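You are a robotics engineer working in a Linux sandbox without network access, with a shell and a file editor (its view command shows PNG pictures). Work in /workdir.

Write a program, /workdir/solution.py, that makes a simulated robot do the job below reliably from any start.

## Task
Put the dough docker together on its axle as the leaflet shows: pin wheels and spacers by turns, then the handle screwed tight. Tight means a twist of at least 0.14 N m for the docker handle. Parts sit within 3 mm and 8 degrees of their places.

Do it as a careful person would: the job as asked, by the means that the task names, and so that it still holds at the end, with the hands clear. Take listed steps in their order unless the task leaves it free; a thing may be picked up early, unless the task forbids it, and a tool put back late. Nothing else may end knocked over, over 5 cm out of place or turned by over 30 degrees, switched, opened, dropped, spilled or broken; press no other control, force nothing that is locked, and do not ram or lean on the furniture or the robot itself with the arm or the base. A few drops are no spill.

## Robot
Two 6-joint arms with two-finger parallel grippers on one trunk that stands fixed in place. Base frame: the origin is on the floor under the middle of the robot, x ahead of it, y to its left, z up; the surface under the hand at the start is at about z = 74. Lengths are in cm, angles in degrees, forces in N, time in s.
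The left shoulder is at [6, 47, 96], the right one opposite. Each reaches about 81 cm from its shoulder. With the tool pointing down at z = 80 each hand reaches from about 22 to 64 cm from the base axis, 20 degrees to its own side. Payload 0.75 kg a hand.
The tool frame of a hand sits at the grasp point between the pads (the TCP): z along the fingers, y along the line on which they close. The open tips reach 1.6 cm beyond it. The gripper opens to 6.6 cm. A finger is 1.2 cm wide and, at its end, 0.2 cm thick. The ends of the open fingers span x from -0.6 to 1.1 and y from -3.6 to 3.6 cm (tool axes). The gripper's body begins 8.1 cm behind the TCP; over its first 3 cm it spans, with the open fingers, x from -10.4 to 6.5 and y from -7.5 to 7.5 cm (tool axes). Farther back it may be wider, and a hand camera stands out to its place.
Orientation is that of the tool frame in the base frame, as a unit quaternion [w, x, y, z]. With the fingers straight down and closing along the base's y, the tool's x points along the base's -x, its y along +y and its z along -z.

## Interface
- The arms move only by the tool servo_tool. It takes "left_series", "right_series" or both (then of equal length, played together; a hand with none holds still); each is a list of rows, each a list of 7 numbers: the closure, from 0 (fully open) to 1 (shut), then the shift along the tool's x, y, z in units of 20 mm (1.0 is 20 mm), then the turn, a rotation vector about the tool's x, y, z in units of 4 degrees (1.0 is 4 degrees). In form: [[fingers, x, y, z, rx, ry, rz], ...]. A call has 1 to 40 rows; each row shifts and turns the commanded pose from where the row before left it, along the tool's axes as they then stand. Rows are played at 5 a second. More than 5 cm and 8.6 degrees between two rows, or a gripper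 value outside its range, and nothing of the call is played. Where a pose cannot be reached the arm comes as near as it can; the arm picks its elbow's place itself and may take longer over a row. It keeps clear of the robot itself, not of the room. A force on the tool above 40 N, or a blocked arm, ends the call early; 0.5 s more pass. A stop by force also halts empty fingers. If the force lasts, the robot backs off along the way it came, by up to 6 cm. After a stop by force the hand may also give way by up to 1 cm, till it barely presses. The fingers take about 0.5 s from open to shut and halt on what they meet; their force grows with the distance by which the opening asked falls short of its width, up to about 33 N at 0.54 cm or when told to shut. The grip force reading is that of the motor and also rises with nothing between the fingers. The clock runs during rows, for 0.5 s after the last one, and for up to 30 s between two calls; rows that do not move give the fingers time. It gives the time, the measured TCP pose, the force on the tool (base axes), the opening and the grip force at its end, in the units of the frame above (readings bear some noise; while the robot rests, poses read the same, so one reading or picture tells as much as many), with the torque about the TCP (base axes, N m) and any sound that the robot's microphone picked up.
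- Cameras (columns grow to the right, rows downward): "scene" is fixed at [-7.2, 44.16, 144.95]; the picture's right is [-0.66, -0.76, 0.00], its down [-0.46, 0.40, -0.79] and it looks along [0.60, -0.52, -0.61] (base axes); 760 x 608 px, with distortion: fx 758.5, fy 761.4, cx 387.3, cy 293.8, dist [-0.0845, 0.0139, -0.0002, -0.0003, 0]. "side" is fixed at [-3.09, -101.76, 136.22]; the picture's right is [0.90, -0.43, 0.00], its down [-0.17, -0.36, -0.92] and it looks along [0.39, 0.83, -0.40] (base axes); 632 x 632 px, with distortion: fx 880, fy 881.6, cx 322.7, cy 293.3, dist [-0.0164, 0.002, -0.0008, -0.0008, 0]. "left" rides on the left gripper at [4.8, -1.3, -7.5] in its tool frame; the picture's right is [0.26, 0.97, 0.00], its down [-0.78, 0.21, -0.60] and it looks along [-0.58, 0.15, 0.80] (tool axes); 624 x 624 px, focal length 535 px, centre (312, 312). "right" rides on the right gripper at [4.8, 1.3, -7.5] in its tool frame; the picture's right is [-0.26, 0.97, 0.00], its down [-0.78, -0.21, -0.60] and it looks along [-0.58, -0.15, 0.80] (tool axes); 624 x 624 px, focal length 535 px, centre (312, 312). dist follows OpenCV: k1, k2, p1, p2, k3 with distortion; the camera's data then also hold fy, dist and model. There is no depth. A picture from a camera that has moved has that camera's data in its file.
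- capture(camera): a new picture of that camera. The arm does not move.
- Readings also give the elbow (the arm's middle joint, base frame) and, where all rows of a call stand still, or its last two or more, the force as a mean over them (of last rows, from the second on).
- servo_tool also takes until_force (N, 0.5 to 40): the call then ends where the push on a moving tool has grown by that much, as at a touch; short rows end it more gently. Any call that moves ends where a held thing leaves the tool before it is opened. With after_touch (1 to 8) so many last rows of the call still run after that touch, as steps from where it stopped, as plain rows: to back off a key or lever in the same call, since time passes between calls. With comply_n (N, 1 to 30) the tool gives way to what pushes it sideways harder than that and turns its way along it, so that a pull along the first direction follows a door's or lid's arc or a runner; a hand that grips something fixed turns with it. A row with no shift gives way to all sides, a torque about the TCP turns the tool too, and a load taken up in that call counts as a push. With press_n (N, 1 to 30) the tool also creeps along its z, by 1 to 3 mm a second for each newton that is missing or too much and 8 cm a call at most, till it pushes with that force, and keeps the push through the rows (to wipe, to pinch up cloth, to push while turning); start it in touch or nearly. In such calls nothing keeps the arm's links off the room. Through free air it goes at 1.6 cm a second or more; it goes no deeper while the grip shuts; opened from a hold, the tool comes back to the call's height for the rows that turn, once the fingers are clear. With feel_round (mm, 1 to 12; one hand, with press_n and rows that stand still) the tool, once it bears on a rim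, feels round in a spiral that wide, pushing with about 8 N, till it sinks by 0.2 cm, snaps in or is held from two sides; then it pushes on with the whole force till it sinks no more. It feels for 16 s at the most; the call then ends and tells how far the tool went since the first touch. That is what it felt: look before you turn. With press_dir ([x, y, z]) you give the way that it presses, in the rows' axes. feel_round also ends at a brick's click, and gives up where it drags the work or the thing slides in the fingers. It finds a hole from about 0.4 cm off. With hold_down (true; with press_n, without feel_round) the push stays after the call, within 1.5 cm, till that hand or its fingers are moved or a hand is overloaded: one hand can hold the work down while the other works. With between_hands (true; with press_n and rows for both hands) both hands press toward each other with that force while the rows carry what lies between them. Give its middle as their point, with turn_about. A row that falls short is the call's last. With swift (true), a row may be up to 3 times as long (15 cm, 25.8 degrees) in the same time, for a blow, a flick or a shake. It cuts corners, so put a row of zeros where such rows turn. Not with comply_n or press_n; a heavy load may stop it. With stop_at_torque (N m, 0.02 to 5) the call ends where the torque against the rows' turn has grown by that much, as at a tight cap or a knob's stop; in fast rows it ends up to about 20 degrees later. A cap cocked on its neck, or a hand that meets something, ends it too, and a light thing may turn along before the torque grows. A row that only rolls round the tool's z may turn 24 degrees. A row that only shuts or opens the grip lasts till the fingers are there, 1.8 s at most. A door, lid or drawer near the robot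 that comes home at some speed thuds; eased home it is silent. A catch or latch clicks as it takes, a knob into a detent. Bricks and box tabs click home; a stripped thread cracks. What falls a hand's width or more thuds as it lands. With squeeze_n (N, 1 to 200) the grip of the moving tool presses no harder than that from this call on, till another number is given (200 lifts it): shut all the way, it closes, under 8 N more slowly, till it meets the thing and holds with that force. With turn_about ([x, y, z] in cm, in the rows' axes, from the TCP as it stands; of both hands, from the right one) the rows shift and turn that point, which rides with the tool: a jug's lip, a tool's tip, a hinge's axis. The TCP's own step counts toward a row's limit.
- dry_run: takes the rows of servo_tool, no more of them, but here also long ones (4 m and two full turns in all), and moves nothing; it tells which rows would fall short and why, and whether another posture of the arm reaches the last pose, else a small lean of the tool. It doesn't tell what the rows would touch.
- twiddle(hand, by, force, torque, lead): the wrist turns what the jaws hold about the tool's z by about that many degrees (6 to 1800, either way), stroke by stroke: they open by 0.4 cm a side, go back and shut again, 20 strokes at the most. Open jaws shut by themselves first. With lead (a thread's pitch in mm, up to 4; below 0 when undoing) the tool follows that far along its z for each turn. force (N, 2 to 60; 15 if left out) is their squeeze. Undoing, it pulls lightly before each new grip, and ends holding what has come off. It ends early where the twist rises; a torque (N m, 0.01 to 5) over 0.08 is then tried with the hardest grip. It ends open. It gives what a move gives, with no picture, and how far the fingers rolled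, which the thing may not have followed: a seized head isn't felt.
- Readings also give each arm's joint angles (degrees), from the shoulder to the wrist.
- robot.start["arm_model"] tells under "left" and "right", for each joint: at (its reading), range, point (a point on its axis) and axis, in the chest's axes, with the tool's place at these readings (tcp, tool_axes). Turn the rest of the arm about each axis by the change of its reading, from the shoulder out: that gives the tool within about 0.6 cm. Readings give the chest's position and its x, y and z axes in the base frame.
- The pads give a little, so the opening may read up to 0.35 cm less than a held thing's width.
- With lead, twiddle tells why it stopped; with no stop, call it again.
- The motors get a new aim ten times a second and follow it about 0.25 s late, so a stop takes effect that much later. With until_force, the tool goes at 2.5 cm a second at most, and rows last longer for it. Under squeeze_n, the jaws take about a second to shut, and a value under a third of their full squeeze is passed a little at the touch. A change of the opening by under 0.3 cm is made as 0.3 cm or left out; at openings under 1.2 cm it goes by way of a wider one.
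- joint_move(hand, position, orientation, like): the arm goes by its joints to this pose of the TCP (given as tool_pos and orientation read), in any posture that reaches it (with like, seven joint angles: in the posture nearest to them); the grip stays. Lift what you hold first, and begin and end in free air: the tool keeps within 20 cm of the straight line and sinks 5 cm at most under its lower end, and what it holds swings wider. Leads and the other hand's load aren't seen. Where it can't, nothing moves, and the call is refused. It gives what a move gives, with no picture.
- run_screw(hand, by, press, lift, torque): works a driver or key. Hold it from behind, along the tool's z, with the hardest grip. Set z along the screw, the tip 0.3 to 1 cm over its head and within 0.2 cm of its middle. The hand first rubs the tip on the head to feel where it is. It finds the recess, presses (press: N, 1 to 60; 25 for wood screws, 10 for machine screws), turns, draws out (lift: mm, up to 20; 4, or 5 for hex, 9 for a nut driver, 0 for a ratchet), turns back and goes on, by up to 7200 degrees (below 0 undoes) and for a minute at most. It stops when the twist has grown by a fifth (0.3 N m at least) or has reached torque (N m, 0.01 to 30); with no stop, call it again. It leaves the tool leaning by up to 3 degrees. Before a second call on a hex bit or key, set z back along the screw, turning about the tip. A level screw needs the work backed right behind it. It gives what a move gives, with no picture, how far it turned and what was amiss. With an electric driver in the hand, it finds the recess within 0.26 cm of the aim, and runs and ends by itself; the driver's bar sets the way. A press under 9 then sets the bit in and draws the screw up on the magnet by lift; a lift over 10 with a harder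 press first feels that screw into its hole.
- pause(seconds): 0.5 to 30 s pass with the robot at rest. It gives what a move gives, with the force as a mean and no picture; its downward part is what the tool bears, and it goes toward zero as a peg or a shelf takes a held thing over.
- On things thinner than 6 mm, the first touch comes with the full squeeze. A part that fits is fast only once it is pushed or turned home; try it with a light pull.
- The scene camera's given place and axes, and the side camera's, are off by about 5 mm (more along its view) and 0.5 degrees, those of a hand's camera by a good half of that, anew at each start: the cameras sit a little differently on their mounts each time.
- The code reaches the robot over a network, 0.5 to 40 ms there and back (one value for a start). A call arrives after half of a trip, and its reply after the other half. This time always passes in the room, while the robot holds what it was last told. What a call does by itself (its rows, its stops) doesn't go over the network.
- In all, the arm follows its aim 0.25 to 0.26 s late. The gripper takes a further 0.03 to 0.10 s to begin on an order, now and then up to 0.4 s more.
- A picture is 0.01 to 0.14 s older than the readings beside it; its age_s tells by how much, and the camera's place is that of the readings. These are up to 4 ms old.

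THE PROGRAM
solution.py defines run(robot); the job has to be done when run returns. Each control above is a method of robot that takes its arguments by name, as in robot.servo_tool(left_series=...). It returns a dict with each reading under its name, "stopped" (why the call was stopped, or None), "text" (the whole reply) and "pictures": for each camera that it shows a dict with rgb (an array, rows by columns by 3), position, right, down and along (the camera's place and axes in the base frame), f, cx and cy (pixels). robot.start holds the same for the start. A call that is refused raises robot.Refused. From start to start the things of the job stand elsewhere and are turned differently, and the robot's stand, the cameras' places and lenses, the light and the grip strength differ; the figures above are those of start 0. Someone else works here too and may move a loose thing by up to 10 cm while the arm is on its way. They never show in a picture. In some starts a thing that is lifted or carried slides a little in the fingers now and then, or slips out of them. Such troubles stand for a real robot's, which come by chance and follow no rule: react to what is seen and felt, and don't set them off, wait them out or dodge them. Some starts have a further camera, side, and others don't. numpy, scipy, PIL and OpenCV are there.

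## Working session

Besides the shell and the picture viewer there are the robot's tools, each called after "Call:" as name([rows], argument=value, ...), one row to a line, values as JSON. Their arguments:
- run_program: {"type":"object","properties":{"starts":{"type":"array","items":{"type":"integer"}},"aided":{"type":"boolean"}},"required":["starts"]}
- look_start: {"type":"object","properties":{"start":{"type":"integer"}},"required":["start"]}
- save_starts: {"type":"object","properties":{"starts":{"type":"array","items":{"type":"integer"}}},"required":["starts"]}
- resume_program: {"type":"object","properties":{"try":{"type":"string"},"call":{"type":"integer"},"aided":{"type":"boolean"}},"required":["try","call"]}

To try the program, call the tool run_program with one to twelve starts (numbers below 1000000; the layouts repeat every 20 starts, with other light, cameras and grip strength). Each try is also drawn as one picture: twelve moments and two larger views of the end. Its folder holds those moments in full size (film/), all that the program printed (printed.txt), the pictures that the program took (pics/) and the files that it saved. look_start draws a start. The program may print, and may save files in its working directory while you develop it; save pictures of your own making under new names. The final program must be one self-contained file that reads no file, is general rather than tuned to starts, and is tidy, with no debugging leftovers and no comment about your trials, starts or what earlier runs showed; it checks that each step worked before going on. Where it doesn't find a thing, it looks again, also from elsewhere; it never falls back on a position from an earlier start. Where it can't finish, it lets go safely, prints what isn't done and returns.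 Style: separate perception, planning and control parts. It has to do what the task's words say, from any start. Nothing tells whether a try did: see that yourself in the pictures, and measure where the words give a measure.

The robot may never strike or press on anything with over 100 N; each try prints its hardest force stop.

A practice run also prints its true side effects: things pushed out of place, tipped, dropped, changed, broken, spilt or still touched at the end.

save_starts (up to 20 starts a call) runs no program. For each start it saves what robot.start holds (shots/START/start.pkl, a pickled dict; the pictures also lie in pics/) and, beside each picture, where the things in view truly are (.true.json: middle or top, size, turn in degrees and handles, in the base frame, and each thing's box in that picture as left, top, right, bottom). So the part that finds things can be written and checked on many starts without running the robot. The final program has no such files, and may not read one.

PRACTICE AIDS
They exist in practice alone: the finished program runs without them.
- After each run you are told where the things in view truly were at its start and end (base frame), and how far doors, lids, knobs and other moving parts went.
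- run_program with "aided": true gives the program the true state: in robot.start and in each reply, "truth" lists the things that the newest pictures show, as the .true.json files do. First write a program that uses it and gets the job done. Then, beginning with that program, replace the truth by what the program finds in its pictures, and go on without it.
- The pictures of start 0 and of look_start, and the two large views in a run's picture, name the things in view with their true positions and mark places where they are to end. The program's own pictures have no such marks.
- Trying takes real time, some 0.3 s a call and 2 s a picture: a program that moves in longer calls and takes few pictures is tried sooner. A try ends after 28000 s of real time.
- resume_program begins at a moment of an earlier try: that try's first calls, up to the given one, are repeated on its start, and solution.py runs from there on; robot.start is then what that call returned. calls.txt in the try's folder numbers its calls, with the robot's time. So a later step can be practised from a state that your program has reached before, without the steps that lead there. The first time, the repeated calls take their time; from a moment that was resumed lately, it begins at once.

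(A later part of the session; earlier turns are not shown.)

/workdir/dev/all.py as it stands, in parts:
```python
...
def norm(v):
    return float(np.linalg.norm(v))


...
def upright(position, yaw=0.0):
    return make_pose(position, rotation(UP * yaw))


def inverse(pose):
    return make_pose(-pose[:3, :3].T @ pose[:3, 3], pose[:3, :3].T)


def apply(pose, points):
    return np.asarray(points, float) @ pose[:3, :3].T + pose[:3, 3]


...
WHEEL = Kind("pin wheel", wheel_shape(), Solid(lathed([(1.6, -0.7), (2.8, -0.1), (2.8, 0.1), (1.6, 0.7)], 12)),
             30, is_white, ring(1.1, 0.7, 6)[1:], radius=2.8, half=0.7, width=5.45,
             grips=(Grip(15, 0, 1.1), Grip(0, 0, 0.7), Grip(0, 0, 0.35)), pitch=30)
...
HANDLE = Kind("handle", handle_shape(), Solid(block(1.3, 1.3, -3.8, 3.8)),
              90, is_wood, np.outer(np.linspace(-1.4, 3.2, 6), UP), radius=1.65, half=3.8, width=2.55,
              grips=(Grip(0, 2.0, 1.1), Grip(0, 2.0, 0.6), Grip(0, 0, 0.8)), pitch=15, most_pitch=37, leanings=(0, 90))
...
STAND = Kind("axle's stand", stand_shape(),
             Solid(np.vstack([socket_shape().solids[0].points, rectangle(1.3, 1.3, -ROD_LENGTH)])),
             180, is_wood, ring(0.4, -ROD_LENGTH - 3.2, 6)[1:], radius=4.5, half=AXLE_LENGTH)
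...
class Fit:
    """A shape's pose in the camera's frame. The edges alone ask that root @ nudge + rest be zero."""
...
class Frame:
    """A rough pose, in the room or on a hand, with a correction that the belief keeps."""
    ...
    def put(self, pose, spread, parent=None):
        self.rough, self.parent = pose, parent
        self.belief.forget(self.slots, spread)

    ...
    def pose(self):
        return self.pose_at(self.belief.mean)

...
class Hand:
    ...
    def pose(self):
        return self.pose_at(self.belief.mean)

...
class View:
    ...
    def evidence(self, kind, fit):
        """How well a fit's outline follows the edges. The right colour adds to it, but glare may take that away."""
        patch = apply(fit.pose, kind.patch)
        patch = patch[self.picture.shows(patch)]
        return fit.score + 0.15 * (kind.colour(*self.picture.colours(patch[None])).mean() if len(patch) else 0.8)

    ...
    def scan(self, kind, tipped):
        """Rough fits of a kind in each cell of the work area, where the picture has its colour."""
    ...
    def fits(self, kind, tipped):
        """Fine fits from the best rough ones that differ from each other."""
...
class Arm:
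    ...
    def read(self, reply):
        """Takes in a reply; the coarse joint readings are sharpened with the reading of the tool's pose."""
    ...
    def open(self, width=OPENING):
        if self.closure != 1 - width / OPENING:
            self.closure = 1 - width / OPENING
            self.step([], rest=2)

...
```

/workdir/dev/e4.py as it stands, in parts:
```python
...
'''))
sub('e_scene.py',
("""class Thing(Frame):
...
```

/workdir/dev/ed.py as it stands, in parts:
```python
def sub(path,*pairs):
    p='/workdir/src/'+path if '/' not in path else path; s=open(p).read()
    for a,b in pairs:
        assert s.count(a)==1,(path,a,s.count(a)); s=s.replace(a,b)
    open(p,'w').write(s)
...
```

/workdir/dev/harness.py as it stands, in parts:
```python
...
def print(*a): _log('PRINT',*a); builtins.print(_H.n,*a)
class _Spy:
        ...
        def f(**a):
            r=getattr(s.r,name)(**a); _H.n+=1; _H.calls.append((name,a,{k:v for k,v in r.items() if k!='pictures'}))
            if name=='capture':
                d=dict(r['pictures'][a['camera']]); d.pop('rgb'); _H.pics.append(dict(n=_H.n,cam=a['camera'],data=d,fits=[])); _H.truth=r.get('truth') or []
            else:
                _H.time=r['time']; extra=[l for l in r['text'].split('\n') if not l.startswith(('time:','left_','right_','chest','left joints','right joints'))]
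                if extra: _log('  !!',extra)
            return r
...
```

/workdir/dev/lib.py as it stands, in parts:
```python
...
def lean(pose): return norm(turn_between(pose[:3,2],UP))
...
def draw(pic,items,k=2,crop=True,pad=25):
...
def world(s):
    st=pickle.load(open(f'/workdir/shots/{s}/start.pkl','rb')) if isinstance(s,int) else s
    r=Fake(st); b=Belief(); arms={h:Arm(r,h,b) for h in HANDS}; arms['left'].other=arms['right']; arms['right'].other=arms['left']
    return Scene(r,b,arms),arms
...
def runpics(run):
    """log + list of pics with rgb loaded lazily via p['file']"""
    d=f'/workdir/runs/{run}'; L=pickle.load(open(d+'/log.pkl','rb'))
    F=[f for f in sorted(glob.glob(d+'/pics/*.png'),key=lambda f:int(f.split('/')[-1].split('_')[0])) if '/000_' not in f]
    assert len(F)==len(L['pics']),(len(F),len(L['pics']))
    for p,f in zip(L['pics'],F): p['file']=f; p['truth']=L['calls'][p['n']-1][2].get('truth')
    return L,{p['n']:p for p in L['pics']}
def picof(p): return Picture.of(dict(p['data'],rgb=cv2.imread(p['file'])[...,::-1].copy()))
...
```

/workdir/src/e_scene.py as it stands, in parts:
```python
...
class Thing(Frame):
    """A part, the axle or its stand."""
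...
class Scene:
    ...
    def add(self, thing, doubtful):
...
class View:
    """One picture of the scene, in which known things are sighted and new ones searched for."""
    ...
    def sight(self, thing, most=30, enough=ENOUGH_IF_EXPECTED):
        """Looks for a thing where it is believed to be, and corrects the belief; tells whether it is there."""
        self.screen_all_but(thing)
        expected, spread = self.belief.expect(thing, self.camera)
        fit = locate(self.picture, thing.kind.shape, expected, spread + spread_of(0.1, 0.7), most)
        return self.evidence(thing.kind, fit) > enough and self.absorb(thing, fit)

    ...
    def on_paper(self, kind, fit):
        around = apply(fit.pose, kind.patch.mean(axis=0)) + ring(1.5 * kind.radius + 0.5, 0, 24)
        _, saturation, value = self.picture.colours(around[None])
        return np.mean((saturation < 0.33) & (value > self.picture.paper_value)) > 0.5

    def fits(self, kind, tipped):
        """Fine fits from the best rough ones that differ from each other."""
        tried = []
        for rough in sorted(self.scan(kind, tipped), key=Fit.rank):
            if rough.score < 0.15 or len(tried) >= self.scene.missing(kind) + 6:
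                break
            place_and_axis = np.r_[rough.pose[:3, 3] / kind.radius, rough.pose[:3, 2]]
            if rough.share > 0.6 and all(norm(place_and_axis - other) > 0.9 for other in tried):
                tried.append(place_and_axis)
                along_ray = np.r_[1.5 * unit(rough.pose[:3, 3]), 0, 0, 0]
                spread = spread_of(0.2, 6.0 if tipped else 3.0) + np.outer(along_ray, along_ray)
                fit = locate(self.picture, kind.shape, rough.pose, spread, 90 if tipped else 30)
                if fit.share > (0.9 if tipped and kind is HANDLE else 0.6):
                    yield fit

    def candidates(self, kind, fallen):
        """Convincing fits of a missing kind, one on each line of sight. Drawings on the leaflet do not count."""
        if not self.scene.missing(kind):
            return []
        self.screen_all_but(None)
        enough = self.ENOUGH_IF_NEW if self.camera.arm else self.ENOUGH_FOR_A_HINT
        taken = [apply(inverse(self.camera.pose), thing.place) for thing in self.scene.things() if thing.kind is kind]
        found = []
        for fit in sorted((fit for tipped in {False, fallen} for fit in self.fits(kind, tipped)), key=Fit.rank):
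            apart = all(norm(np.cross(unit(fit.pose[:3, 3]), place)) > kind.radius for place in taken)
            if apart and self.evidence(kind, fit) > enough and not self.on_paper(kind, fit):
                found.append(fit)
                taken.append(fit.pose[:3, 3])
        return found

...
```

```bash
cd /workdir && cat src/h_job.py; cat dev/harness.py
```

```text
# ======================================================================================
# The job
# ======================================================================================


class Worker:
    """The skills of one arm with its camera. Each checks its own outcome and raises Trouble if it is wrong."""
    SQUEEZE = 20            # N
    HARDEST_SQUEEZE = 200
    MOST_STROKES = 26
    TIGHT_TWIST = 0.35      # N m beyond the joints' friction: the 0.14 asked for and a margin for the rough reading
    # A held part's likely shift and turn, the guesses to try for it and the evidence that ends the search.
    SLIDES = ((0.15, 4, 30, 0.75), (0.5, 16, 400, 0.75), (1.2, 25, 1500, View.ENOUGH_IF_EXPECTED))

    def __init__(self, scene, arm):
        self.scene, self.arm, self.planner = scene, arm, Planner(scene, arm)

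    def view(self):
        return self.scene.view(self.arm.name)

    def travel(self, joints):
        path = None if joints is None else self.planner.path(joints)
        if not path:
            raise Trouble("no clear way leads to a place")
        if not self.arm.follow(path, rest=2) or np.abs(joints - self.arm.joints).max() > 8:
            raise Trouble("the arm was held up on its way")

    def move(self, tool):
        self.travel(self.planner.reach(tool))

    def park(self):
        if np.abs(self.arm.joints - Planner.PARKED).max() > 8:
            self.travel(Planner.PARKED)

    def retreat(self, tool):
        """Glides clear of what the hand was at. A hand that was pressing on it falls short at first."""
        if not self.arm.glide(tool):
            self.arm.glide(tool)

    def lift(self, height):
        self.retreat(nudged(self.arm.tool, UP * height))

    def let_go(self, width=OPENING):
        """Opens the fingers so wide, draws them back and then opens them fully."""
        self.scene.held = None
        self.arm.open(width)
        for distance in (Planner.APPROACH, Planner.APPROACH / 2):
            if np.isfinite(strain(self.planner.reach(backed(self.arm.tool, distance)))):
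                self.retreat(backed(self.arm.tool, distance))
                break
        if width < OPENING:
            self.arm.open()

    def view_load(self):
        """Finds anew how the held part sits in the fingers, allowing for ever larger slides; returns the view."""
        part, view = self.scene.held, self.view()
        for shift, turn, most, enough in self.SLIDES:
            part.put(part.local, [shift, 0.1, shift, 1 + turn / 4, turn, 1 + turn / 4], self.arm.hand)
            if view.sight(part, most, enough):
                return view
        raise Trouble(f"the {part.kind.name} cannot be made out in the fingers")

    def close_on(self, kind, tool):
        """Brings the fingers round a part from just behind the given pose, and shuts them."""
        self.arm.open(kind.opening)
        for distance, within in ((Planner.APPROACH / 2, 0.25), (0.0, 0.12)):
            if not self.arm.glide(backed(tool, distance)):
                raise Trouble(f"the fingers did not get round the {kind.name}")
            self.arm.settle(backed(tool, distance), within=within)
        self.arm.shut(self.SQUEEZE)
        if not self.arm.grips_squarely(kind):
            raise Trouble(f"the fingers did not close squarely on the {kind.name}")

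    def pick_up(self, part, grasp):
        """Takes a loose part with the tool at the pose grasp in the part's frame."""
        self.move(backed(part.pose @ grasp, Planner.APPROACH))
        if not self.view().sight(part):
            self.scene.lose(part)
            raise Trouble(f"the {part.kind.name} is no longer where it was")
        try:
            self.close_on(part.kind, part.pose @ grasp)
        except Trouble:
            self.planner.failed_grasps.append(part.pose @ grasp)
            self.scene.drop(part)
            self.let_go(part.kind.opening)
            raise
        holds = [inverse(grasp) @ face for face in part.kind.faces]
        self.scene.take(part, min(holds, key=lambda hold: hold[2, 2]), self.arm.hand)
        self.lift(Planner.LIFT)
        self.view_load()

    def put_down(self):
        """Sets the held part down on the bare table or, if it cannot get there, on what is under it."""
        part = self.scene.held
        if choice := self.planner.placing(part.kind, part.local):
            with contextlib.suppress(Trouble):
                self.move(nudged(choice.plan, UP * Planner.APPROACH))
                self.view_load()
        goal = lowered(self.arm.tool, part.kind, part.local)
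        if self.arm.glide(nudged(goal, UP * 0.3)):
            self.arm.settle(goal, within=(0.6, 0.6, 0.12), tries=3)
        self.let_go(part.kind.opening)

    def free_hand(self):
        """Leaves the hand open and empty without letting anything fall."""
        if self.scene.held and self.arm.holding and not self.scene.threaded():
            self.put_down()
        elif self.arm.closure > 0:
            self.let_go()

    def line_up(self):
        """Brings the held part over the axle, looking at both; returns the spin to put it on with."""
        part = self.scene.held
        choice = self.planner.threading(part.kind, part.local)
        if not choice:
            raise Trouble(f"the {part.kind.name} sits too crookedly in the fingers")
        self.scene.stir()
        seen = False
        for lookout in (self.planner.beside_tip, self.planner.over_tip):
            self.move(lookout(part, choice.plan))
            seen |= self.view_load().sight_axle()
        if not seen:
            raise Trouble("the axle cannot be made out")
        return choice.plan

    def try_threading(self, spin, aim):
        """Lowers the held part gently over the axle's tip; tells whether it went on, and lifts it again if not."""
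        part, half = self.scene.held, self.scene.held.kind.half
        mouth = apply(part.local, -UP * half)
        entering = nudged(self.planner.on_axle(part.local, spin, half - 0.2), aim)
        self.arm.glide(nudged(entering, UP * 1.3))
        self.arm.settle(entering, mouth, (0.12, 0.12, 0.35), lift=0.9)
        self.arm.settle(entering, mouth, (0.06, 0.06, 0.15), lift=0.45)
        self.arm.sink(mouth, self.scene.axle.place[2] - 0.85)
        self.view_load()
        if self.scene.threaded():
            return True
        self.lift(Planner.HOVER)
        return False

    def mount(self):
        """Puts the held part on the axle and makes sure that it sits there."""
        part = self.scene.held
        for aim in (np.zeros(3), np.zeros(3), *ring(0.17, 0, 5)[1:]):
            spin = self.line_up()
            if self.try_threading(spin, aim):
                break
        else:
            raise Trouble(f"the {part.kind.name} does not go on the axle")
        if part.kind is not HANDLE:
            self.arm.glide(self.planner.on_axle(part.local, spin, self.planner.release_height(part, spin)))
        spin = self.spin_of(part.local)
        self.let_go()
        self.scene.stir()
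        if not self.view().sight_seated(part.kind, spin):
            raise Trouble(f"the {part.kind.name} does not show in its seat")

    def stagger(self, wheel, grasp):
        """Turns the topmost wheel on the axle back to its place."""
        self.move(backed(wheel.pose @ grasp, Planner.APPROACH))
        self.view().sight_axle()
        self.close_on(WHEEL, wheel.pose @ grasp)
        wheel.put(nudged(wheel.local, turn=-UP * self.scene.stagger_error()), np.zeros(6), self.scene.axle)
        self.arm.glide(wheel.pose @ grasp)
        self.let_go()
        self.scene.stir()
        if not self.view().sight(wheel, 90):
            raise Trouble("the pin wheel does not show in its seat")

    def swing(self, hold, start, end, height, **options):
        """Takes the tool round the axle from one spin to another; tells whether nothing stopped it."""
        spins = np.linspace(start, end, int(abs(end - start) / 7.2) + 2)[1:]
        path = [self.arm.posture_for(self.planner.on_axle(hold, spin, height)) for spin in spins]
        return self.arm.follow(path, rest=0, **options)

    def spin_of(self, hold):
        return bearing((inverse(self.scene.axle.pose) @ self.arm.tool @ hold)[:, 0])

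    def tighten(self, hold, friction):
        """Turns on in small steps; tells whether the twist got high enough before the stroke's end."""
        for _ in range(Planner.STROKE):
            spin = self.spin_of(hold)
            if self.arm.torque[2] - friction > self.TIGHT_TWIST:
                return True
            if spin < -Planner.STROKE / 2 - 3 or not self.arm.grips_squarely(HANDLE):
                break
            tools = [self.planner.on_axle(hold, spin - turn, HANDLE_HOME) for turn in (0, 1.6)]
            now, then = map(self.arm.posture_for, tools)
            self.arm.step([(then - now) / 2] * 2)
        return False

    def wind(self, hold, start, height):
        """Turns the handle down stroke by stroke, from a spin and a height; tells whether it got tight."""
        stroke, friction = Planner.STROKE, []
        for _ in range(self.MOST_STROKES):
            self.arm.settle(self.planner.on_axle(hold, start, height), within=0.25, tries=2)
            self.arm.shut(self.HARDEST_SQUEEZE)
            if not self.arm.grips_squarely(HANDLE):
                break
            height = max(height - THREAD_PITCH * (start + stroke / 2) / 360, HANDLE_HOME)
            free = self.swing(hold, start, -stroke / 2, height - 0.15, stop_at_torque=0.1)
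            usual = np.median(friction) if friction else 0.1
            if free and (len(friction) < 3 or self.arm.torque[2] < usual + 0.1):
                friction.append(self.arm.torque[2])
            elif self.tighten(hold, usual):
                return True
            end = self.spin_of(hold)
            start = end + stroke
            self.arm.open(2 * HANDLE.radius + 2.2)
            self.swing(hold, end, start, height)
        return False

    def screw(self, hold):
        """Screws the handle tight and makes sure that it has gone down the whole thread."""
        handle = self.scene.stack[-1]
        height = np.clip(handle.local[2, 3], HANDLE_HOME, HANDLE_CAUGHT)
        start = wrap(bearing(handle.local[:, 0]) - heading_of(inverse(hold)), Planner.STROKE)
        self.move(backed(self.planner.on_axle(hold, start, height), Planner.APPROACH))
        self.view().sight(handle)
        self.arm.glide(self.planner.on_axle(hold, start, height))
        if not self.wind(hold, start, height):
            raise Trouble("the handle did not get tight")
        spin = self.spin_of(hold) + heading_of(inverse(hold))
        self.let_go()
        self.scene.stir()
        midway = (HANDLE_CAUGHT + HANDLE_HOME) / 2
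        handle.put(upright(UP * midway, spin), [0.1, 0.1, 0.3, 1.0, 1.0, 5.0], self.scene.axle)
        view = self.view()
        view.sight_axle()
        if not view.sight(handle, 90) or handle.local[2, 3] > midway:
            raise Trouble("the handle feels tight but does not show at the thread's end")


class Job:
    """Puts the parts on in their order, each with the arm that is better placed, and makes up for mishaps."""
    TRIES = 9           # for each step
    WORST_STAGGER = 7   # degrees

    def __init__(self, robot):
        belief = Belief()
        arms = {name: Arm(robot, name, belief) for name in HANDS}
        arms["left"].other, arms["right"].other = arms["right"], arms["left"]
        self.scene = Scene(robot, belief, arms)
        self.workers = [Worker(self.scene, arm) for arm in arms.values()]
        self.active = self.workers[-1]
        self.surveyed = self.tight = False
        self.tries = collections.Counter()

    @property
    def step(self):
        return len(self.scene.stack)

    def assign(self, plan_with):
        """Makes the worker with the cheapest plan the active one, after the other has got out of the way.

        Returns that plan, or None if neither has one.
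        """
        choices = [(plan_with(worker.planner), worker) for worker in self.workers]
        best = cheapest(Choice(choice.cost + 0.5 * (worker is not self.active), (worker, choice.plan))
                        for choice, worker in choices if choice)
        if not best:
            return None
        self.activate(best.plan[0])
        return best.plan[1]

    def activate(self, worker):
        if worker is not self.active:
            self.active.park()
            self.active = worker

    def look_at(self, place, distance, pitch=0):
        """A view of a place, from another side in each try; None if no hand's camera can get one."""
        turn = (0, 30, -30)[self.tries[self.step] % 3]
        tool = self.assign(lambda planner: planner.viewpoint(place, distance, pitch, turn))
        if tool is None:
            return None
        with contextlib.suppress(Trouble):
            self.active.move(tool)
        return self.active.view()

    def leads(self, kinds, fallen):
        """Places to search: under the hand if something may have fallen, where the fixed cameras hint, then all."""
        near = np.r_[self.active.arm.tool[:2, 3], BOARD_HEIGHT]
        if fallen:
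            yield near
        self.active.park()
        yield from self.scene.hints(kinds, fallen)
        yield from sorted(work_grid(20, BOARD_HEIGHT).reshape(-1, 3), key=lambda place: norm(place - near))

    def verify(self):
        """Takes a second look at the parts that were found on slight evidence."""
        while self.scene.doubtful:
            part = self.scene.doubtful.pop()
            view = self.look_at(part.place, 23, 20)
            if view and not view.sight(part):
                self.scene.drop(part)

    def search(self, kinds=KINDS, fallen=False):
        """Looks round with the hands' cameras till no thing of these kinds is missing, or no place is left."""
        self.verify()
        places = spaced(self.leads(kinds, fallen), 7)
        while any(map(self.scene.missing, kinds)) and (place := next(places, None)) is not None:
            if view := self.look_at(np.r_[place[:2], BOARD_HEIGHT], 32):
                view.take_stock(fallen)
                self.verify()

    def survey(self):
        """Finds all things, and lets each arm learn its errors from a look at the stand."""
        for worker in self.workers:
            worker.park()
        self.search([STAND])
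        if not self.scene.stand:
            raise Trouble("the axle is nowhere to be seen")
        for worker in sorted(self.workers, key=lambda worker: worker is not self.active):
            if choice := worker.planner.viewpoint(self.scene.stand.place - UP * ROD_LENGTH, 30, 15):
                self.activate(worker)
                worker.move(choice.plan)
                worker.view().take_stock()
        self.search()
        self.surveyed = True

    def fetch(self, kind, plan_grasp):
        """Has the part of a kind that is easiest to take looked at and picked up; tells whether there is one."""
        def easiest(planner):
            grasps = [(plan_grasp(planner, part), part) for part in self.scene.loose_parts(kind)]
            return cheapest(Choice(grasp.cost, part) for grasp, part in grasps if grasp)
        if not (part := self.assign(easiest)):
            return False
        worker, known = self.active, len(self.scene.loose)
        if choice := worker.planner.viewpoint(part.place, 21, 15):
            worker.move(choice.plan)
            worker.view().take_stock()
        if part not in self.scene.loose or len(self.scene.loose) < known:
            raise Trouble("things are no longer where they were")
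        if not (grasp := plan_grasp(worker.planner, part)):
            raise Trouble(f"the {kind.name} is harder to get at than it seemed")
        worker.pick_up(part, grasp.plan)
        return True

    def add(self, kind):
        """Puts a part of this kind on the axle. One that lies badly is first set down properly."""
        if not self.fetch(kind, Planner.pick):
            if not (parts := self.scene.loose_parts(kind)):
                raise Trouble(f"the next {kind.name} is nowhere to be seen")
            if not self.fetch(kind, Planner.rescue):
                self.scene.drop(*parts)
                raise Trouble(f"no hand can get at the next {kind.name}")
            self.active.put_down()
            raise Trouble(f"the {kind.name} had to be set down for a better grip")
        self.active.mount()

    def mend_stagger(self):
        """Has the topmost wheel turned back if it was jolted out of place, asking less with each try."""
        for _ in range(2):
            if abs(self.scene.stagger_error()) < min(2.5 + self.tries[self.step], self.WORST_STAGGER):
                return
            wheel = self.scene.mounted(WHEEL)[-1]
            if (grasp := self.assign(functools.partial(Planner.pick, part=wheel))) is not None:
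                self.active.stagger(wheel, grasp)
        if abs(self.scene.stagger_error()) > self.WORST_STAGGER:
            raise Trouble("a wheel's pins do not stand over the last one's gaps")

    def advance(self):
        """Takes the next step."""
        if not self.surveyed:
            self.survey()
        elif self.step < len(ORDER):
            self.mend_stagger()
            self.add(ORDER[self.step])
        elif (hold := self.assign(Planner.screwing)) is None:
            raise Trouble("no hand can turn the handle")
        else:
            self.active.screw(hold)
            self.tight = True

    def recover(self):
        """Frees the hand after a mishap, and finds out where things are now."""
        self.active.free_hand()
        if not self.surveyed:
            return
        del self.scene.stack[len(ORDER) - 1:]       # a handle that is not tight may have turned or come off
        self.scene.stir(spin=8.0)
        kind = ORDER[self.step]
        if view := self.look_at(apply(self.scene.axle.pose, UP * self.scene.seat(kind)), 20, 25):
            if not (self.scene.missing(kind) and view.sight_seated(kind)):
                view.sight_axle()
        self.search(fallen=True)

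    def carry_out(self):
        """Works till the handle is tight; raises the last Trouble of a step that keeps failing."""
        upset = False
        while not self.tight:
            try:
                if upset:
                    self.recover()
                self.advance()
                upset = False
            except Trouble as trouble:
                upset = True
                self.tries[self.step] += 1
                if self.tries[self.step] >= self.TRIES:
                    raise
                print(f"Trying again, as {trouble}.")

    def withdraw(self):
        self.active.free_hand()
        self.active.park()

    def outcome(self):
        if self.tight:
            return "The dough docker is put together and its handle is tight."
        steps = [f"putting on a {kind.name}" for kind in ORDER[self.step:]] + ["screwing the handle tight"]
        return f"Not done: {', '.join(steps)}."


def run(robot):
    """Does the job and takes the hands away; prints what, if anything, is not done."""
    job = Job(robot)
    for stage, failure in ((job.carry_out, "Giving up"), (job.withdraw, "The hand stays where it is")):
        try:
            stage()
        except Trouble as trouble:
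            print(f"{failure}, as {trouble}.")
    print(job.outcome())


# ---- development harness (logging only) ----
import pickle,time,traceback,builtins
np.set_printoptions(precision=2,suppress=True,linewidth=220)
_TN={'pin wheel':'pin wheel','spacer':'spacer','handle':'docker handle',"axle's stand":'docker axle','axle':'docker axle'}
class _H: n=0; pics=[]; calls=[]; f=None; truth=[]; job=None; t0=time.time(); last=None
def _log(*a): builtins.print(_H.n,*a,file=_H.f,flush=True)
def print(*a): _log('PRINT',*a); builtins.print(_H.n,*a)
class _Spy:
    def __init__(s,r): s.r=r; s.start=r.start; s.Refused=r.Refused
    def __getattr__(s,name):
        def f(**a):
            r=getattr(s.r,name)(**a); _H.n+=1; _H.calls.append((name,a,{k:v for k,v in r.items() if k!='pictures'}))
            if name=='capture':
                d=dict(r['pictures'][a['camera']]); d.pop('rgb'); _H.pics.append(dict(n=_H.n,cam=a['camera'],data=d,fits=[])); _H.truth=r.get('truth') or []
            else:
                _H.time=r['time']; extra=[l for l in r['text'].split('\n') if not l.startswith(('time:','left_','right_','chest','left joints','right joints'))]
                if extra: _log('  !!',extra)
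            return r
        return f
def _wrap(cls,name,after=None,before=None):
    o=getattr(cls,name)
    def w(s,*a,**k):
        n=_H.n
        if before: before(s,*a,**k)
        r=o(s,*a,**k)
        if after: after(s,r,n,*a,**k)
        return r
    setattr(cls,name,w)
def _true(t):
    c=[e for e in _H.truth if e['name']==_TN[t.kind.name]]
    if not c: return ''
    e=min(c,key=lambda e:norm(e['centre']-t.place)); return f"TRUE {e['centre']} {e['yaw']} {e['tilt']}"
def _conv(s,r,n,kind,fit): _H.last=fit; _H.ev=r; _H.pics[-1]['fits'].append((kind.name,fit.pose,fit.score,bool(r>.62)))
def lean(pose): return norm(turn_between(pose[:3,2],UP))
def _desc(t): return f"{t.place} lean {lean(t.pose):.1f} yaw {bearing(t.pose[:,0]):.1f}"
_wrap(View,'evidence',_conv)
_wrap(View,'__init__',lambda s,r,n,*a:_H.pics[-1].update(pose=s.camera.pose,mount=s.camera.local,width=s.camera.arm.width if s.camera.arm else None))
_wrap(View,'sight',lambda s,r,n,t,*a:_log('   see' if r else '   NOT',_H.pics[-1]['cam'],t.kind.name,'held' if t is s.scene.held else 'loose' if t in s.scene.loose else 'fixed','%.2f sh %.2f ev %.2f'%(_H.last.score,_H.last.share,_H.ev),_desc(t),_true(t)))
_wrap(View,'candidates',lambda s,r,n,k,tp:r and _log('   cand',_H.pics[-1]['cam'],k.name,tp,[round(f.score,2) for f in r]))
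_wrap(Scene,'add',lambda s,r,n,t,d:_log('   add',t.kind.name,'?'*bool(d),_desc(t),_true(t)))
_wrap(Arm,'settle',lambda s,r,n,goal,*a,**k:_log('   settle',_H.n-n,r,difference(s.tool,goal)))
_wrap(Arm,'glide',lambda s,r,n,goal,*a,**k:_log('   glide',r,difference(s.tool,goal),'F',s.force,'w',s.width))
_wrap(Arm,'sink',lambda s,r,n,pt,lv,*a:_log('   sink',_H.n-n,apply(s.tool,pt)-_H.job.scene.axle.place,'F',s.force),lambda s,pt,lv,*a:_log('   from',apply(s.tool,pt)-_H.job.scene.axle.place,'F',s.force))
_wrap(Arm,'shut',lambda s,r,n,*a:_log('   shut',s.width))
_wrap(Planner,'path',lambda s,r,n,g:_log('   path',s.arm.name,None if r is None else [s.hand.posture(q)[0][:3,3].round().astype(int).tolist() for q in r],g.round()))
_wrap(Worker,'pick_up',None,lambda s,p,g:_log('PICK',s.arm.name,p.kind.name,_desc(p),'pitch %.0f'%(180-lean(g)),'turn %.0f'%wrap(heading_of(p.pose@g)-s.planner.outward(p.place)),'tool %.0f'%(180-lean(p.pose@g)),'tcp',g[:3,3],'real %.0f'%(time.time()-_H.t0)))
_wrap(Worker,'put_down',lambda s,r,n:_log('PUTDOWN',s.arm.tool[:3,3],'tool %.0f'%(180-lean(s.arm.tool))))
_wrap(Worker,'try_threading',lambda s,r,n,spin,aim:_log('THREAD',s.scene.held.kind.name,r,aim,apply(inverse(s.scene.axle.pose)@s.scene.held.pose,-UP*s.scene.held.kind.half)))
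_wrap(Worker,'swing',lambda s,r,n,hold,a,b,h,**k:k and _log('  stroke',r,'%.1f %.1f'%(a,s.spin_of(hold)),'T',s.arm.torque,'F',s.arm.force,s.arm.width))
_wrap(Worker,'tighten',lambda s,r,n,hold,fr:_log('TIGHTEN',r,'friction %.2f'%fr,[c[2][s.arm.name+'_ft_torque'][2] for c in _H.calls[n:]],'%.1f'%s.spin_of(hold)))
_wrap(Worker,'stagger',lambda s,r,n,w,g:_log('STAGGERED %.1f'%s.scene.stagger_error()),lambda s,w,g:_log('STAGGER',s.arm.name,'%.1f'%s.scene.stagger_error(),'pitch %.0f'%(180-lean(g)),g[:3,3]))
_wrap(Job,'__init__',lambda s,r,n,*a:setattr(_H,'job',s))
_run=run
def run(robot):
    _H.f=open('log.txt','w'); c0=time.process_time()
    try: _run(_Spy(robot))
    except Exception: _log(traceback.format_exc()); raise
    finally:
        _log('END robot time',getattr(_H,'time',0),'real %.0f cpu %.0f'%(time.time()-_H.t0,time.process_time()-c0),'pics',len(_H.pics))
        pickle.dump(dict(start=robot.start,pics=_H.pics,calls=_H.calls),open('log.pkl','wb'))
```

```bash
cd /workdir && ls -t dev | head -20; cat dev/ed.py; f=$(ls -t dev/*.py | grep -v all.py | head -1); echo $f; cat $f; cat dev/rep.sh
```

```text
m.png
all.py
lib.py
harness.py
e4.py
e3.py
y6.py
t3.py
e2.py
t4.py
o1.txt
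o2.txt
t2.py
rel.py
p6.py
rep.sh
e1.py
src_v3
y5.py
t5.py
def sub(path,*pairs):
    p='/workdir/src/'+path if '/' not in path else path; s=open(p).read()
    for a,b in pairs:
        assert s.count(a)==1,(path,a,s.count(a)); s=s.replace(a,b)
    open(p,'w').write(s)
def between(path,a,b):
    s=open('/workdir/src/'+path if '/' not in path else path).read(); i=s.index(a); return s[i:s.index(b,i) if b else None]
dev/lib.py
import glob,pickle,sys,time
sys.path.insert(0,'/workdir/dev')
exec(compile(''.join(open(f).read() for f in sorted(glob.glob('/workdir/src/*.py'))),'/workdir/dev/all.py','exec'))
open('/workdir/dev/all.py','w').write(''.join(open(f).read() for f in sorted(glob.glob('/workdir/src/*.py'))))
from truth import truth
from mos import mosaic
np.set_printoptions(precision=2,suppress=True,linewidth=220)
from scipy.spatial.transform import Rotation as Rot
def lean(pose): return norm(turn_between(pose[:3,2],UP))
def toolpose(r,h):
    q=r[h+'_orientation']; return make_pose(r[h+'_tool_pos'],Rot.from_quat([*q[1:],q[0]]).as_matrix())
def draw(pic,items,k=2,crop=True,pad=25):
    im=cv2.resize(pic.rgb.astype(np.uint8),None,fx=k,fy=k,interpolation=cv2.INTER_CUBIC); P=[]
    for sh,pose in items:
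        o=Outline(pic,sh,pose)
        if len(o.points)==0: continue
        at,n=o.pixels(pose); a=o.agreement(pose)[0]; P.append(at)
        for p,s,nn in zip(at,a,n):
            q=((p+.5)*k-.5); cv2.circle(im,tuple(np.round(q*16).astype(int)),14,(0,255,0) if s>.4 else (0,0,255),-1,cv2.LINE_AA,4)
    if crop and P:
        P=np.vstack(P); c=(P.min(0)+P.max(0))/2; r=(P.max(0)-P.min(0)).max()/2+pad; lo=np.maximum(c-r,0)*k; hi=(c+r)*k
        im=im[int(lo[1]):int(hi[1]),int(lo[0]):int(hi[0])]
    return np.ascontiguousarray(im)

class Fake:
    Refused=RuntimeError
    def __init__(s,st): s.start=st
    def capture(s,camera): return s.start
def world(s):
    st=pickle.load(open(f'/workdir/shots/{s}/start.pkl','rb')) if isinstance(s,int) else s
    r=Fake(st); b=Belief(); arms={h:Arm(r,h,b) for h in HANDS}; arms['left'].other=arms['right']; arms['right'].other=arms['left']
    return Scene(r,b,arms),arms
TN={'pin wheel':'pin wheel','spacer':'spacer','handle':'docker handle',"axle's stand":'docker axle','axle':'docker axle'}

def runpics(run):
    """log + list of pics with rgb loaded lazily via p['file']"""
    d=f'/workdir/runs/{run}'; L=pickle.load(open(d+'/log.pkl','rb'))
    F=[f for f in sorted(glob.glob(d+'/pics/*.png'),key=lambda f:int(f.split('/')[-1].split('_')[0])) if '/000_' not in f]
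    assert len(F)==len(L['pics']),(len(F),len(L['pics']))
    for p,f in zip(L['pics'],F): p['file']=f; p['truth']=L['calls'][p['n']-1][2].get('truth')
    return L,{p['n']:p for p in L['pics']}
def picof(p): return Picture.of(dict(p['data'],rgb=cv2.imread(p['file'])[...,::-1].copy()))
def trueworld(s):
    sc,arms=world(s); T=truth(s)
    for a in arms.values(): a.hand.joints=Planner.PARKED
    t=T['docker axle'][0]; sc.add(Thing(sc.belief,STAND,upright([*t['centre'][:2],95],t['yaw']),np.zeros(6)),False)
    for k in KINDS[1:]:
        for t in T[TN[k.name]]: sc.add(Thing(sc.belief,k,upright(t['centre'],t['yaw']),np.zeros(6)),False)
    return sc,arms
for r in /workdir/runs/$1*; do echo "== ${r##*/}"; grep -E "NOT (left|right)|!!|PRINT|THREAD.*False|TIGHTEN|STAGGER|END|Error" $r/log.txt | grep -v -e "torque grew" -e "is put together" | cut -c1-${2:-170}; done
```

```bash
cd /workdir/dev && export OMP_NUM_THREADS=1 OPENBLAS_NUM_THREADS=1 && cp -r ../src src_v4 && cat > t7.py <<'E'
from lib import *
run=sys.argv[1]; L,P=runpics(run)
import re
log=open(f'/workdir/runs/{run}/log.txt').read()
m=re.findall(r"see \w+ axle's stand .*?\[(.*?)\] lean \S+ yaw (\S+)",log)[-1]
st=upright([float(x) for x in m[0].split()],float(m[1]))
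for n in map(int,sys.argv[2].split(',')):
    p=P[n]
    sc,arms=world(L['start'])
    sc.add(Thing(sc.belief,STAND,st,np.zeros(6)),False)
    for i in range(4): sc.add(Thing(sc.belief,WHEEL,upright([100+i*10,100,76.7]),np.zeros(6)),False)
    cam=sc.cameras[p['cam']]; arm=cam.arm; arm.width=p['width']
    cam.put(p['mount'],np.zeros(6),Frame(sc.belief,p['pose']@inverse(p['mount']),np.zeros(6)))
    v=View(sc,cam,picof(p)); t=time.time()
    c=v.candidates(WHEEL,True)
    print(n,[(round(f.score,2),round(f.share,2),apply(cam.pose,f.pose[:3,3]),round(lean(cam.pose@f.pose))) for f in c],'%.1fs'%(time.time()-t))
E
python3 t7.py 022_237 283,292
python3 - <<'E'
from ed import *
sub('e_scene.py',
('''        """Fine fits from the best rough ones that differ from each other."""
''','''        """Fine fits from the best rough ones that differ from each other. Drawings on the leaflet do not count."""
'''),
('''            if rough.share > 0.6 and all(norm(place_and_axis - other) > 0.9 for other in tried):
''','''            new = all(norm(place_and_axis - other) > 0.9 for other in tried)
            if new and rough.share > 0.6 and not self.on_paper(kind, rough):
'''),
('''                if fit.share > (0.9 if tipped and kind is HANDLE else 0.6):
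''','''                if fit.share > (0.9 if tipped and kind is HANDLE else 0.6) and not self.on_paper(kind, fit):
'''),
('''one on each line of sight. Drawings on the leaflet do not count."""''','''one on each line of sight."""'''),
(''' > enough and not self.on_paper(kind, fit):''',''' > enough:'''))
E
python3 t7.py 022_237 283,292
```

```text
Traceback (most recent call last):
  File "/workdir/dev/t7.py", line 2, in <module>
    run=sys.argv[1]; L,P=runpics(run)
                         ~~~~~~~^^^^^
  File "/workdir/dev/lib.py", line 37, in runpics
    d=f'/workdir/runs/{run}'; L=pickle.load(open(d+'/log.pkl','rb'))
                                            ~~~~^^^^^^^^^^^^^^^^^^^
FileNotFoundError: [Errno 2] No such file or directory: '/workdir/runs/022_237/log.pkl'
Traceback (most recent call last):
  File "/workdir/dev/t7.py", line 2, in <module>
    run=sys.argv[1]; L,P=runpics(run)
                         ~~~~~~~^^^^^
  File "/workdir/dev/lib.py", line 37, in runpics
    d=f'/workdir/runs/{run}'; L=pickle.load(open(d+'/log.pkl','rb'))
                                            ~~~~^^^^^^^^^^^^^^^^^^^
FileNotFoundError: [Errno 2] No such file or directory: '/workdir/runs/022_237/log.pkl'
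```

```bash
cd /workdir/dev && export OMP_NUM_THREADS=1 OPENBLAS_NUM_THREADS=1 && ls ../runs | tail -3; python3 t7.py 022_start237 283,292; cp ../src/e_scene.py /tmp/new.py; cp src_v4/e_scene.py ../src/; echo OLD; python3 t7.py 022_start237 283,292; cp /tmp/new.py ../src/e_scene.py
```

```text
022_start241
022_start242
022_start243
283 [] 3.6s
292 [(0.73, np.float64(1.0), array([58.94,  7.91, 76.42]), 1)] 3.2s
OLD
283 [] 3.7s
292 [(0.73, np.float64(1.0), array([58.94,  7.91, 76.42]), 1)] 3.9s
```

```bash
cd /workdir/dev && export OMP_NUM_THREADS=1 OPENBLAS_NUM_THREADS=1 && cat >> t7.py <<'E'
    if len(sys.argv)>3:
        R=sorted(v.scan(WHEEL,True),key=Fit.rank)
        for f in R[:40]: print('  rough %.2f sh %.2f'%(f.score,f.share),apply(cam.pose,f.pose[:3,3]),v.on_paper(WHEEL,f))
        F=[f for tp in (False,True) for f in v.fits(WHEEL,tp)]
        for f in F: print('  fine %.2f sh %.2f ev %.2f'%(f.score,f.share,v.evidence(WHEEL,f)),apply(cam.pose,f.pose[:3,3]))
        IM=globals().setdefault('IM',[]); IM.append(draw(v.picture,[(WHEEL.shape,f.pose) for f in F],k=1,crop=False))
if len(sys.argv)>3: cv2.imwrite('m.png',np.hstack(IM)[...,::-1])
E
python3 t7.py 022_start237 283,292 v
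```

```text
283 [] 3.6s
  rough 0.47 sh 1.00 [ 69.3 -21.7  75.9] True
  rough 0.45 sh 1.00 [ 64.5 -11.7  75.9] True
  rough 0.43 sh 1.00 [ 64.7 -11.3  75.9] True
  rough 0.43 sh 1.00 [ 64.7 -11.1  75.9] True
  rough 0.47 sh 0.71 [ 64.3 -16.3  75.9] True
  rough 0.42 sh 1.00 [ 69.3 -21.7  75.9] True
  rough 0.46 sh 0.70 [ 64.3 -16.3  75.9] True
  rough 0.40 sh 1.00 [ 64.9 -27.1  75.9] False
  rough 0.40 sh 1.00 [ 69.3 -21.9  75.9] True
  rough 0.39 sh 1.00 [ 64.9 -10.7  75.9] True
  rough 0.39 sh 1.00 [ 66.5 -12.3  75.9] True
  rough 0.39 sh 1.00 [ 64.9 -26.7  75.9] False
  rough 0.39 sh 1.00 [64.9 -9.7 75.9] True
  rough 0.39 sh 1.00 [ 64.9 -26.9  75.9] False
  rough 0.38 sh 1.00 [ 64.9 -26.7  75.9] False
  rough 0.38 sh 1.00 [64.7 -9.1 75.9] True
  rough 0.37 sh 1.00 [ 64.9 -27.1  75.9] False
  rough 0.37 sh 1.00 [ 66.5 -10.9  75.9] True
  rough 0.37 sh 1.00 [ 64.9 -26.9  75.9] False
  rough 0.40 sh 0.69 [ 64.5 -16.1  75.9] True
  rough 0.42 sh 0.60 [ 55.7 -13.1  75.9] False
  rough 0.42 sh 0.59 [ 55.9 -12.9  75.9] False
  rough 0.41 sh 0.59 [ 55.7 -13.1  75.9] False
  rough 0.39 sh 0.73 [ 71.3 -16.9  75.9] True
  rough 0.37 sh 1.00 [67.3 -4.3 75.9] True
  rough 0.36 sh 1.00 [67.3 -4.3 75.9] True
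  rough 0.36 sh 1.00 [64.9 -8.1 75.9] True
  rough 0.36 sh 1.00 [64.9 -8.3 75.9] True
  rough 0.37 sh 0.80 [ 66.9 -51.5  75.9] False
  rough 0.35 sh 1.00 [ 71.7 -51.5  75.9] False
  rough 0.37 sh 0.79 [ 65.9 -51.5  75.9] False
  rough 0.35 sh 1.00 [67.3 -4.3 75.9] True
  rough 0.35 sh 1.00 [ 63.5 -22.1  75.9] False
  rough 0.35 sh 1.00 [64.9 -8.1 75.9] True
  rough 0.35 sh 1.00 [ 63.5 -22.3  75.9] False
  rough 0.35 sh 1.00 [ 72.1 -51.5  75.9] False
  rough 0.34 sh 1.00 [64.9 -8.1 75.9] True
  rough 0.34 sh 1.00 [ 63.5 -23.1  75.9] False
  rough 0.35 sh 0.82 [ 70.1 -51.5  75.9] False
  rough 0.35 sh 0.75 [ 71.3 -16.9  75.9] True
  fine 0.49 sh 1.00 ev 0.64 [ 65.95 -27.5   75.41]
  fine 0.38 sh 0.90 ev 0.53 [ 66.91 -51.54  75.9 ]
  fine 0.35 sh 1.00 ev 0.50 [ 71.69 -51.56  75.9 ]
  fine 0.42 sh 1.00 ev 0.57 [ 63.44 -22.13  75.94]
  fine 0.40 sh 0.90 ev 0.55 [ 63.32 -19.52  76.1 ]
  fine 0.50 sh 1.00 ev 0.65 [65.32 -3.05 76.06]
292 [(0.73, np.float64(1.0), array([58.94,  7.91, 76.42]), 1)] 3.4s
  rough 0.38 sh 1.00 [ 64.7 -17.9  75.9] False
  rough 0.36 sh 1.00 [65.7 -9.9 75.9] False
  rough 0.36 sh 1.00 [ 66.3 -15.9  75.9] True
  rough 0.36 sh 0.93 [ 67.1 -20.1  75.9] True
  rough 0.35 sh 1.00 [ 64.9 -17.7  75.9] True
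  rough 0.35 sh 1.00 [ 67.1 -11.9  75.9] True
  rough 0.35 sh 1.00 [ 67.3 -11.7  75.9] True
  rough 0.35 sh 1.00 [ 64.7 -17.9  75.9] False
  rough 0.35 sh 0.94 [ 67.3 -19.9  75.9] True
  rough 0.35 sh 1.00 [ 64.9 -17.5  75.9] True
  rough 0.34 sh 1.00 [ 64.9 -17.7  75.9] True
  rough 0.48 sh 0.23 [ 63.7 -25.3  75.9] False
  rough 0.34 sh 0.93 [ 66.9 -22.7  75.9] True
  rough 0.33 sh 1.00 [ 65.7 -10.1  75.9] False
  rough 0.41 sh 0.22 [ 63.9 -25.5  75.9] False
  rough 0.39 sh 0.23 [ 51.7 -14.5  75.9] False
  rough 0.39 sh 0.23 [ 63.9 -25.5  75.9] False
  rough 0.32 sh 1.00 [ 65.7 -10.1  75.9] False
  rough 0.62 sh 0.05 [ 51.9 -16.3  75.9] False
  rough 0.57 sh 0.06 [ 51.9 -16.1  75.9] False
  rough 0.31 sh 0.95 [ 67.5 -21.1  75.9] True
  rough 0.31 sh 1.00 [ 65.7 -10.1  75.9] False
  rough 0.31 sh 1.00 [68.5  5.9 75.9] False
  rough 0.48 sh 0.06 [ 51.9 -15.7  75.9] False
  rough 0.35 sh 0.25 [ 63.9 -26.5  75.9] False
  rough 0.35 sh 0.23 [ 51.5 -14.3  75.9] False
  rough 0.42 sh 0.07 [ 55.1 -15.7  75.9] False
  rough 0.43 sh 0.07 [ 51.9 -16.3  75.9] False
  rough 0.41 sh 0.07 [ 52.1 -15.5  75.9] False
  rough 0.40 sh 0.07 [ 51.9 -15.7  75.9] False
  rough 0.31 sh 0.95 [ 67.1 -20.7  75.9] True
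  rough 0.31 sh 1.00 [66.5 -1.9 75.9] False
  rough 0.38 sh 0.08 [ 52.3 -15.3  75.9] False
  rough 0.33 sh 0.18 [ 63.9 -25.5  75.9] False
  rough 0.33 sh 0.22 [ 51.9 -14.5  75.9] False
  rough 0.31 sh 1.00 [66.7  0.7 75.9] True
  rough 0.31 sh 0.22 [ 57.1 -20.7  75.9] False
  rough 0.31 sh 0.25 [ 53.9 -15.1  75.9] False
  rough 0.31 sh 0.07 [ 51.9 -15.7  75.9] False
  rough 0.30 sh 0.39 [ 65.1 -25.1  75.9] False
  fine 0.73 sh 1.00 ev 0.88 [58.94  7.91 76.42]
  fine 0.43 sh 1.00 ev 0.58 [65.8  -9.84 75.94]
  fine 0.44 sh 1.00 ev 0.59 [69.31  5.91 75.4 ]
  fine 0.44 sh 1.00 ev 0.59 [66.69 -1.89 75.8 ]
```

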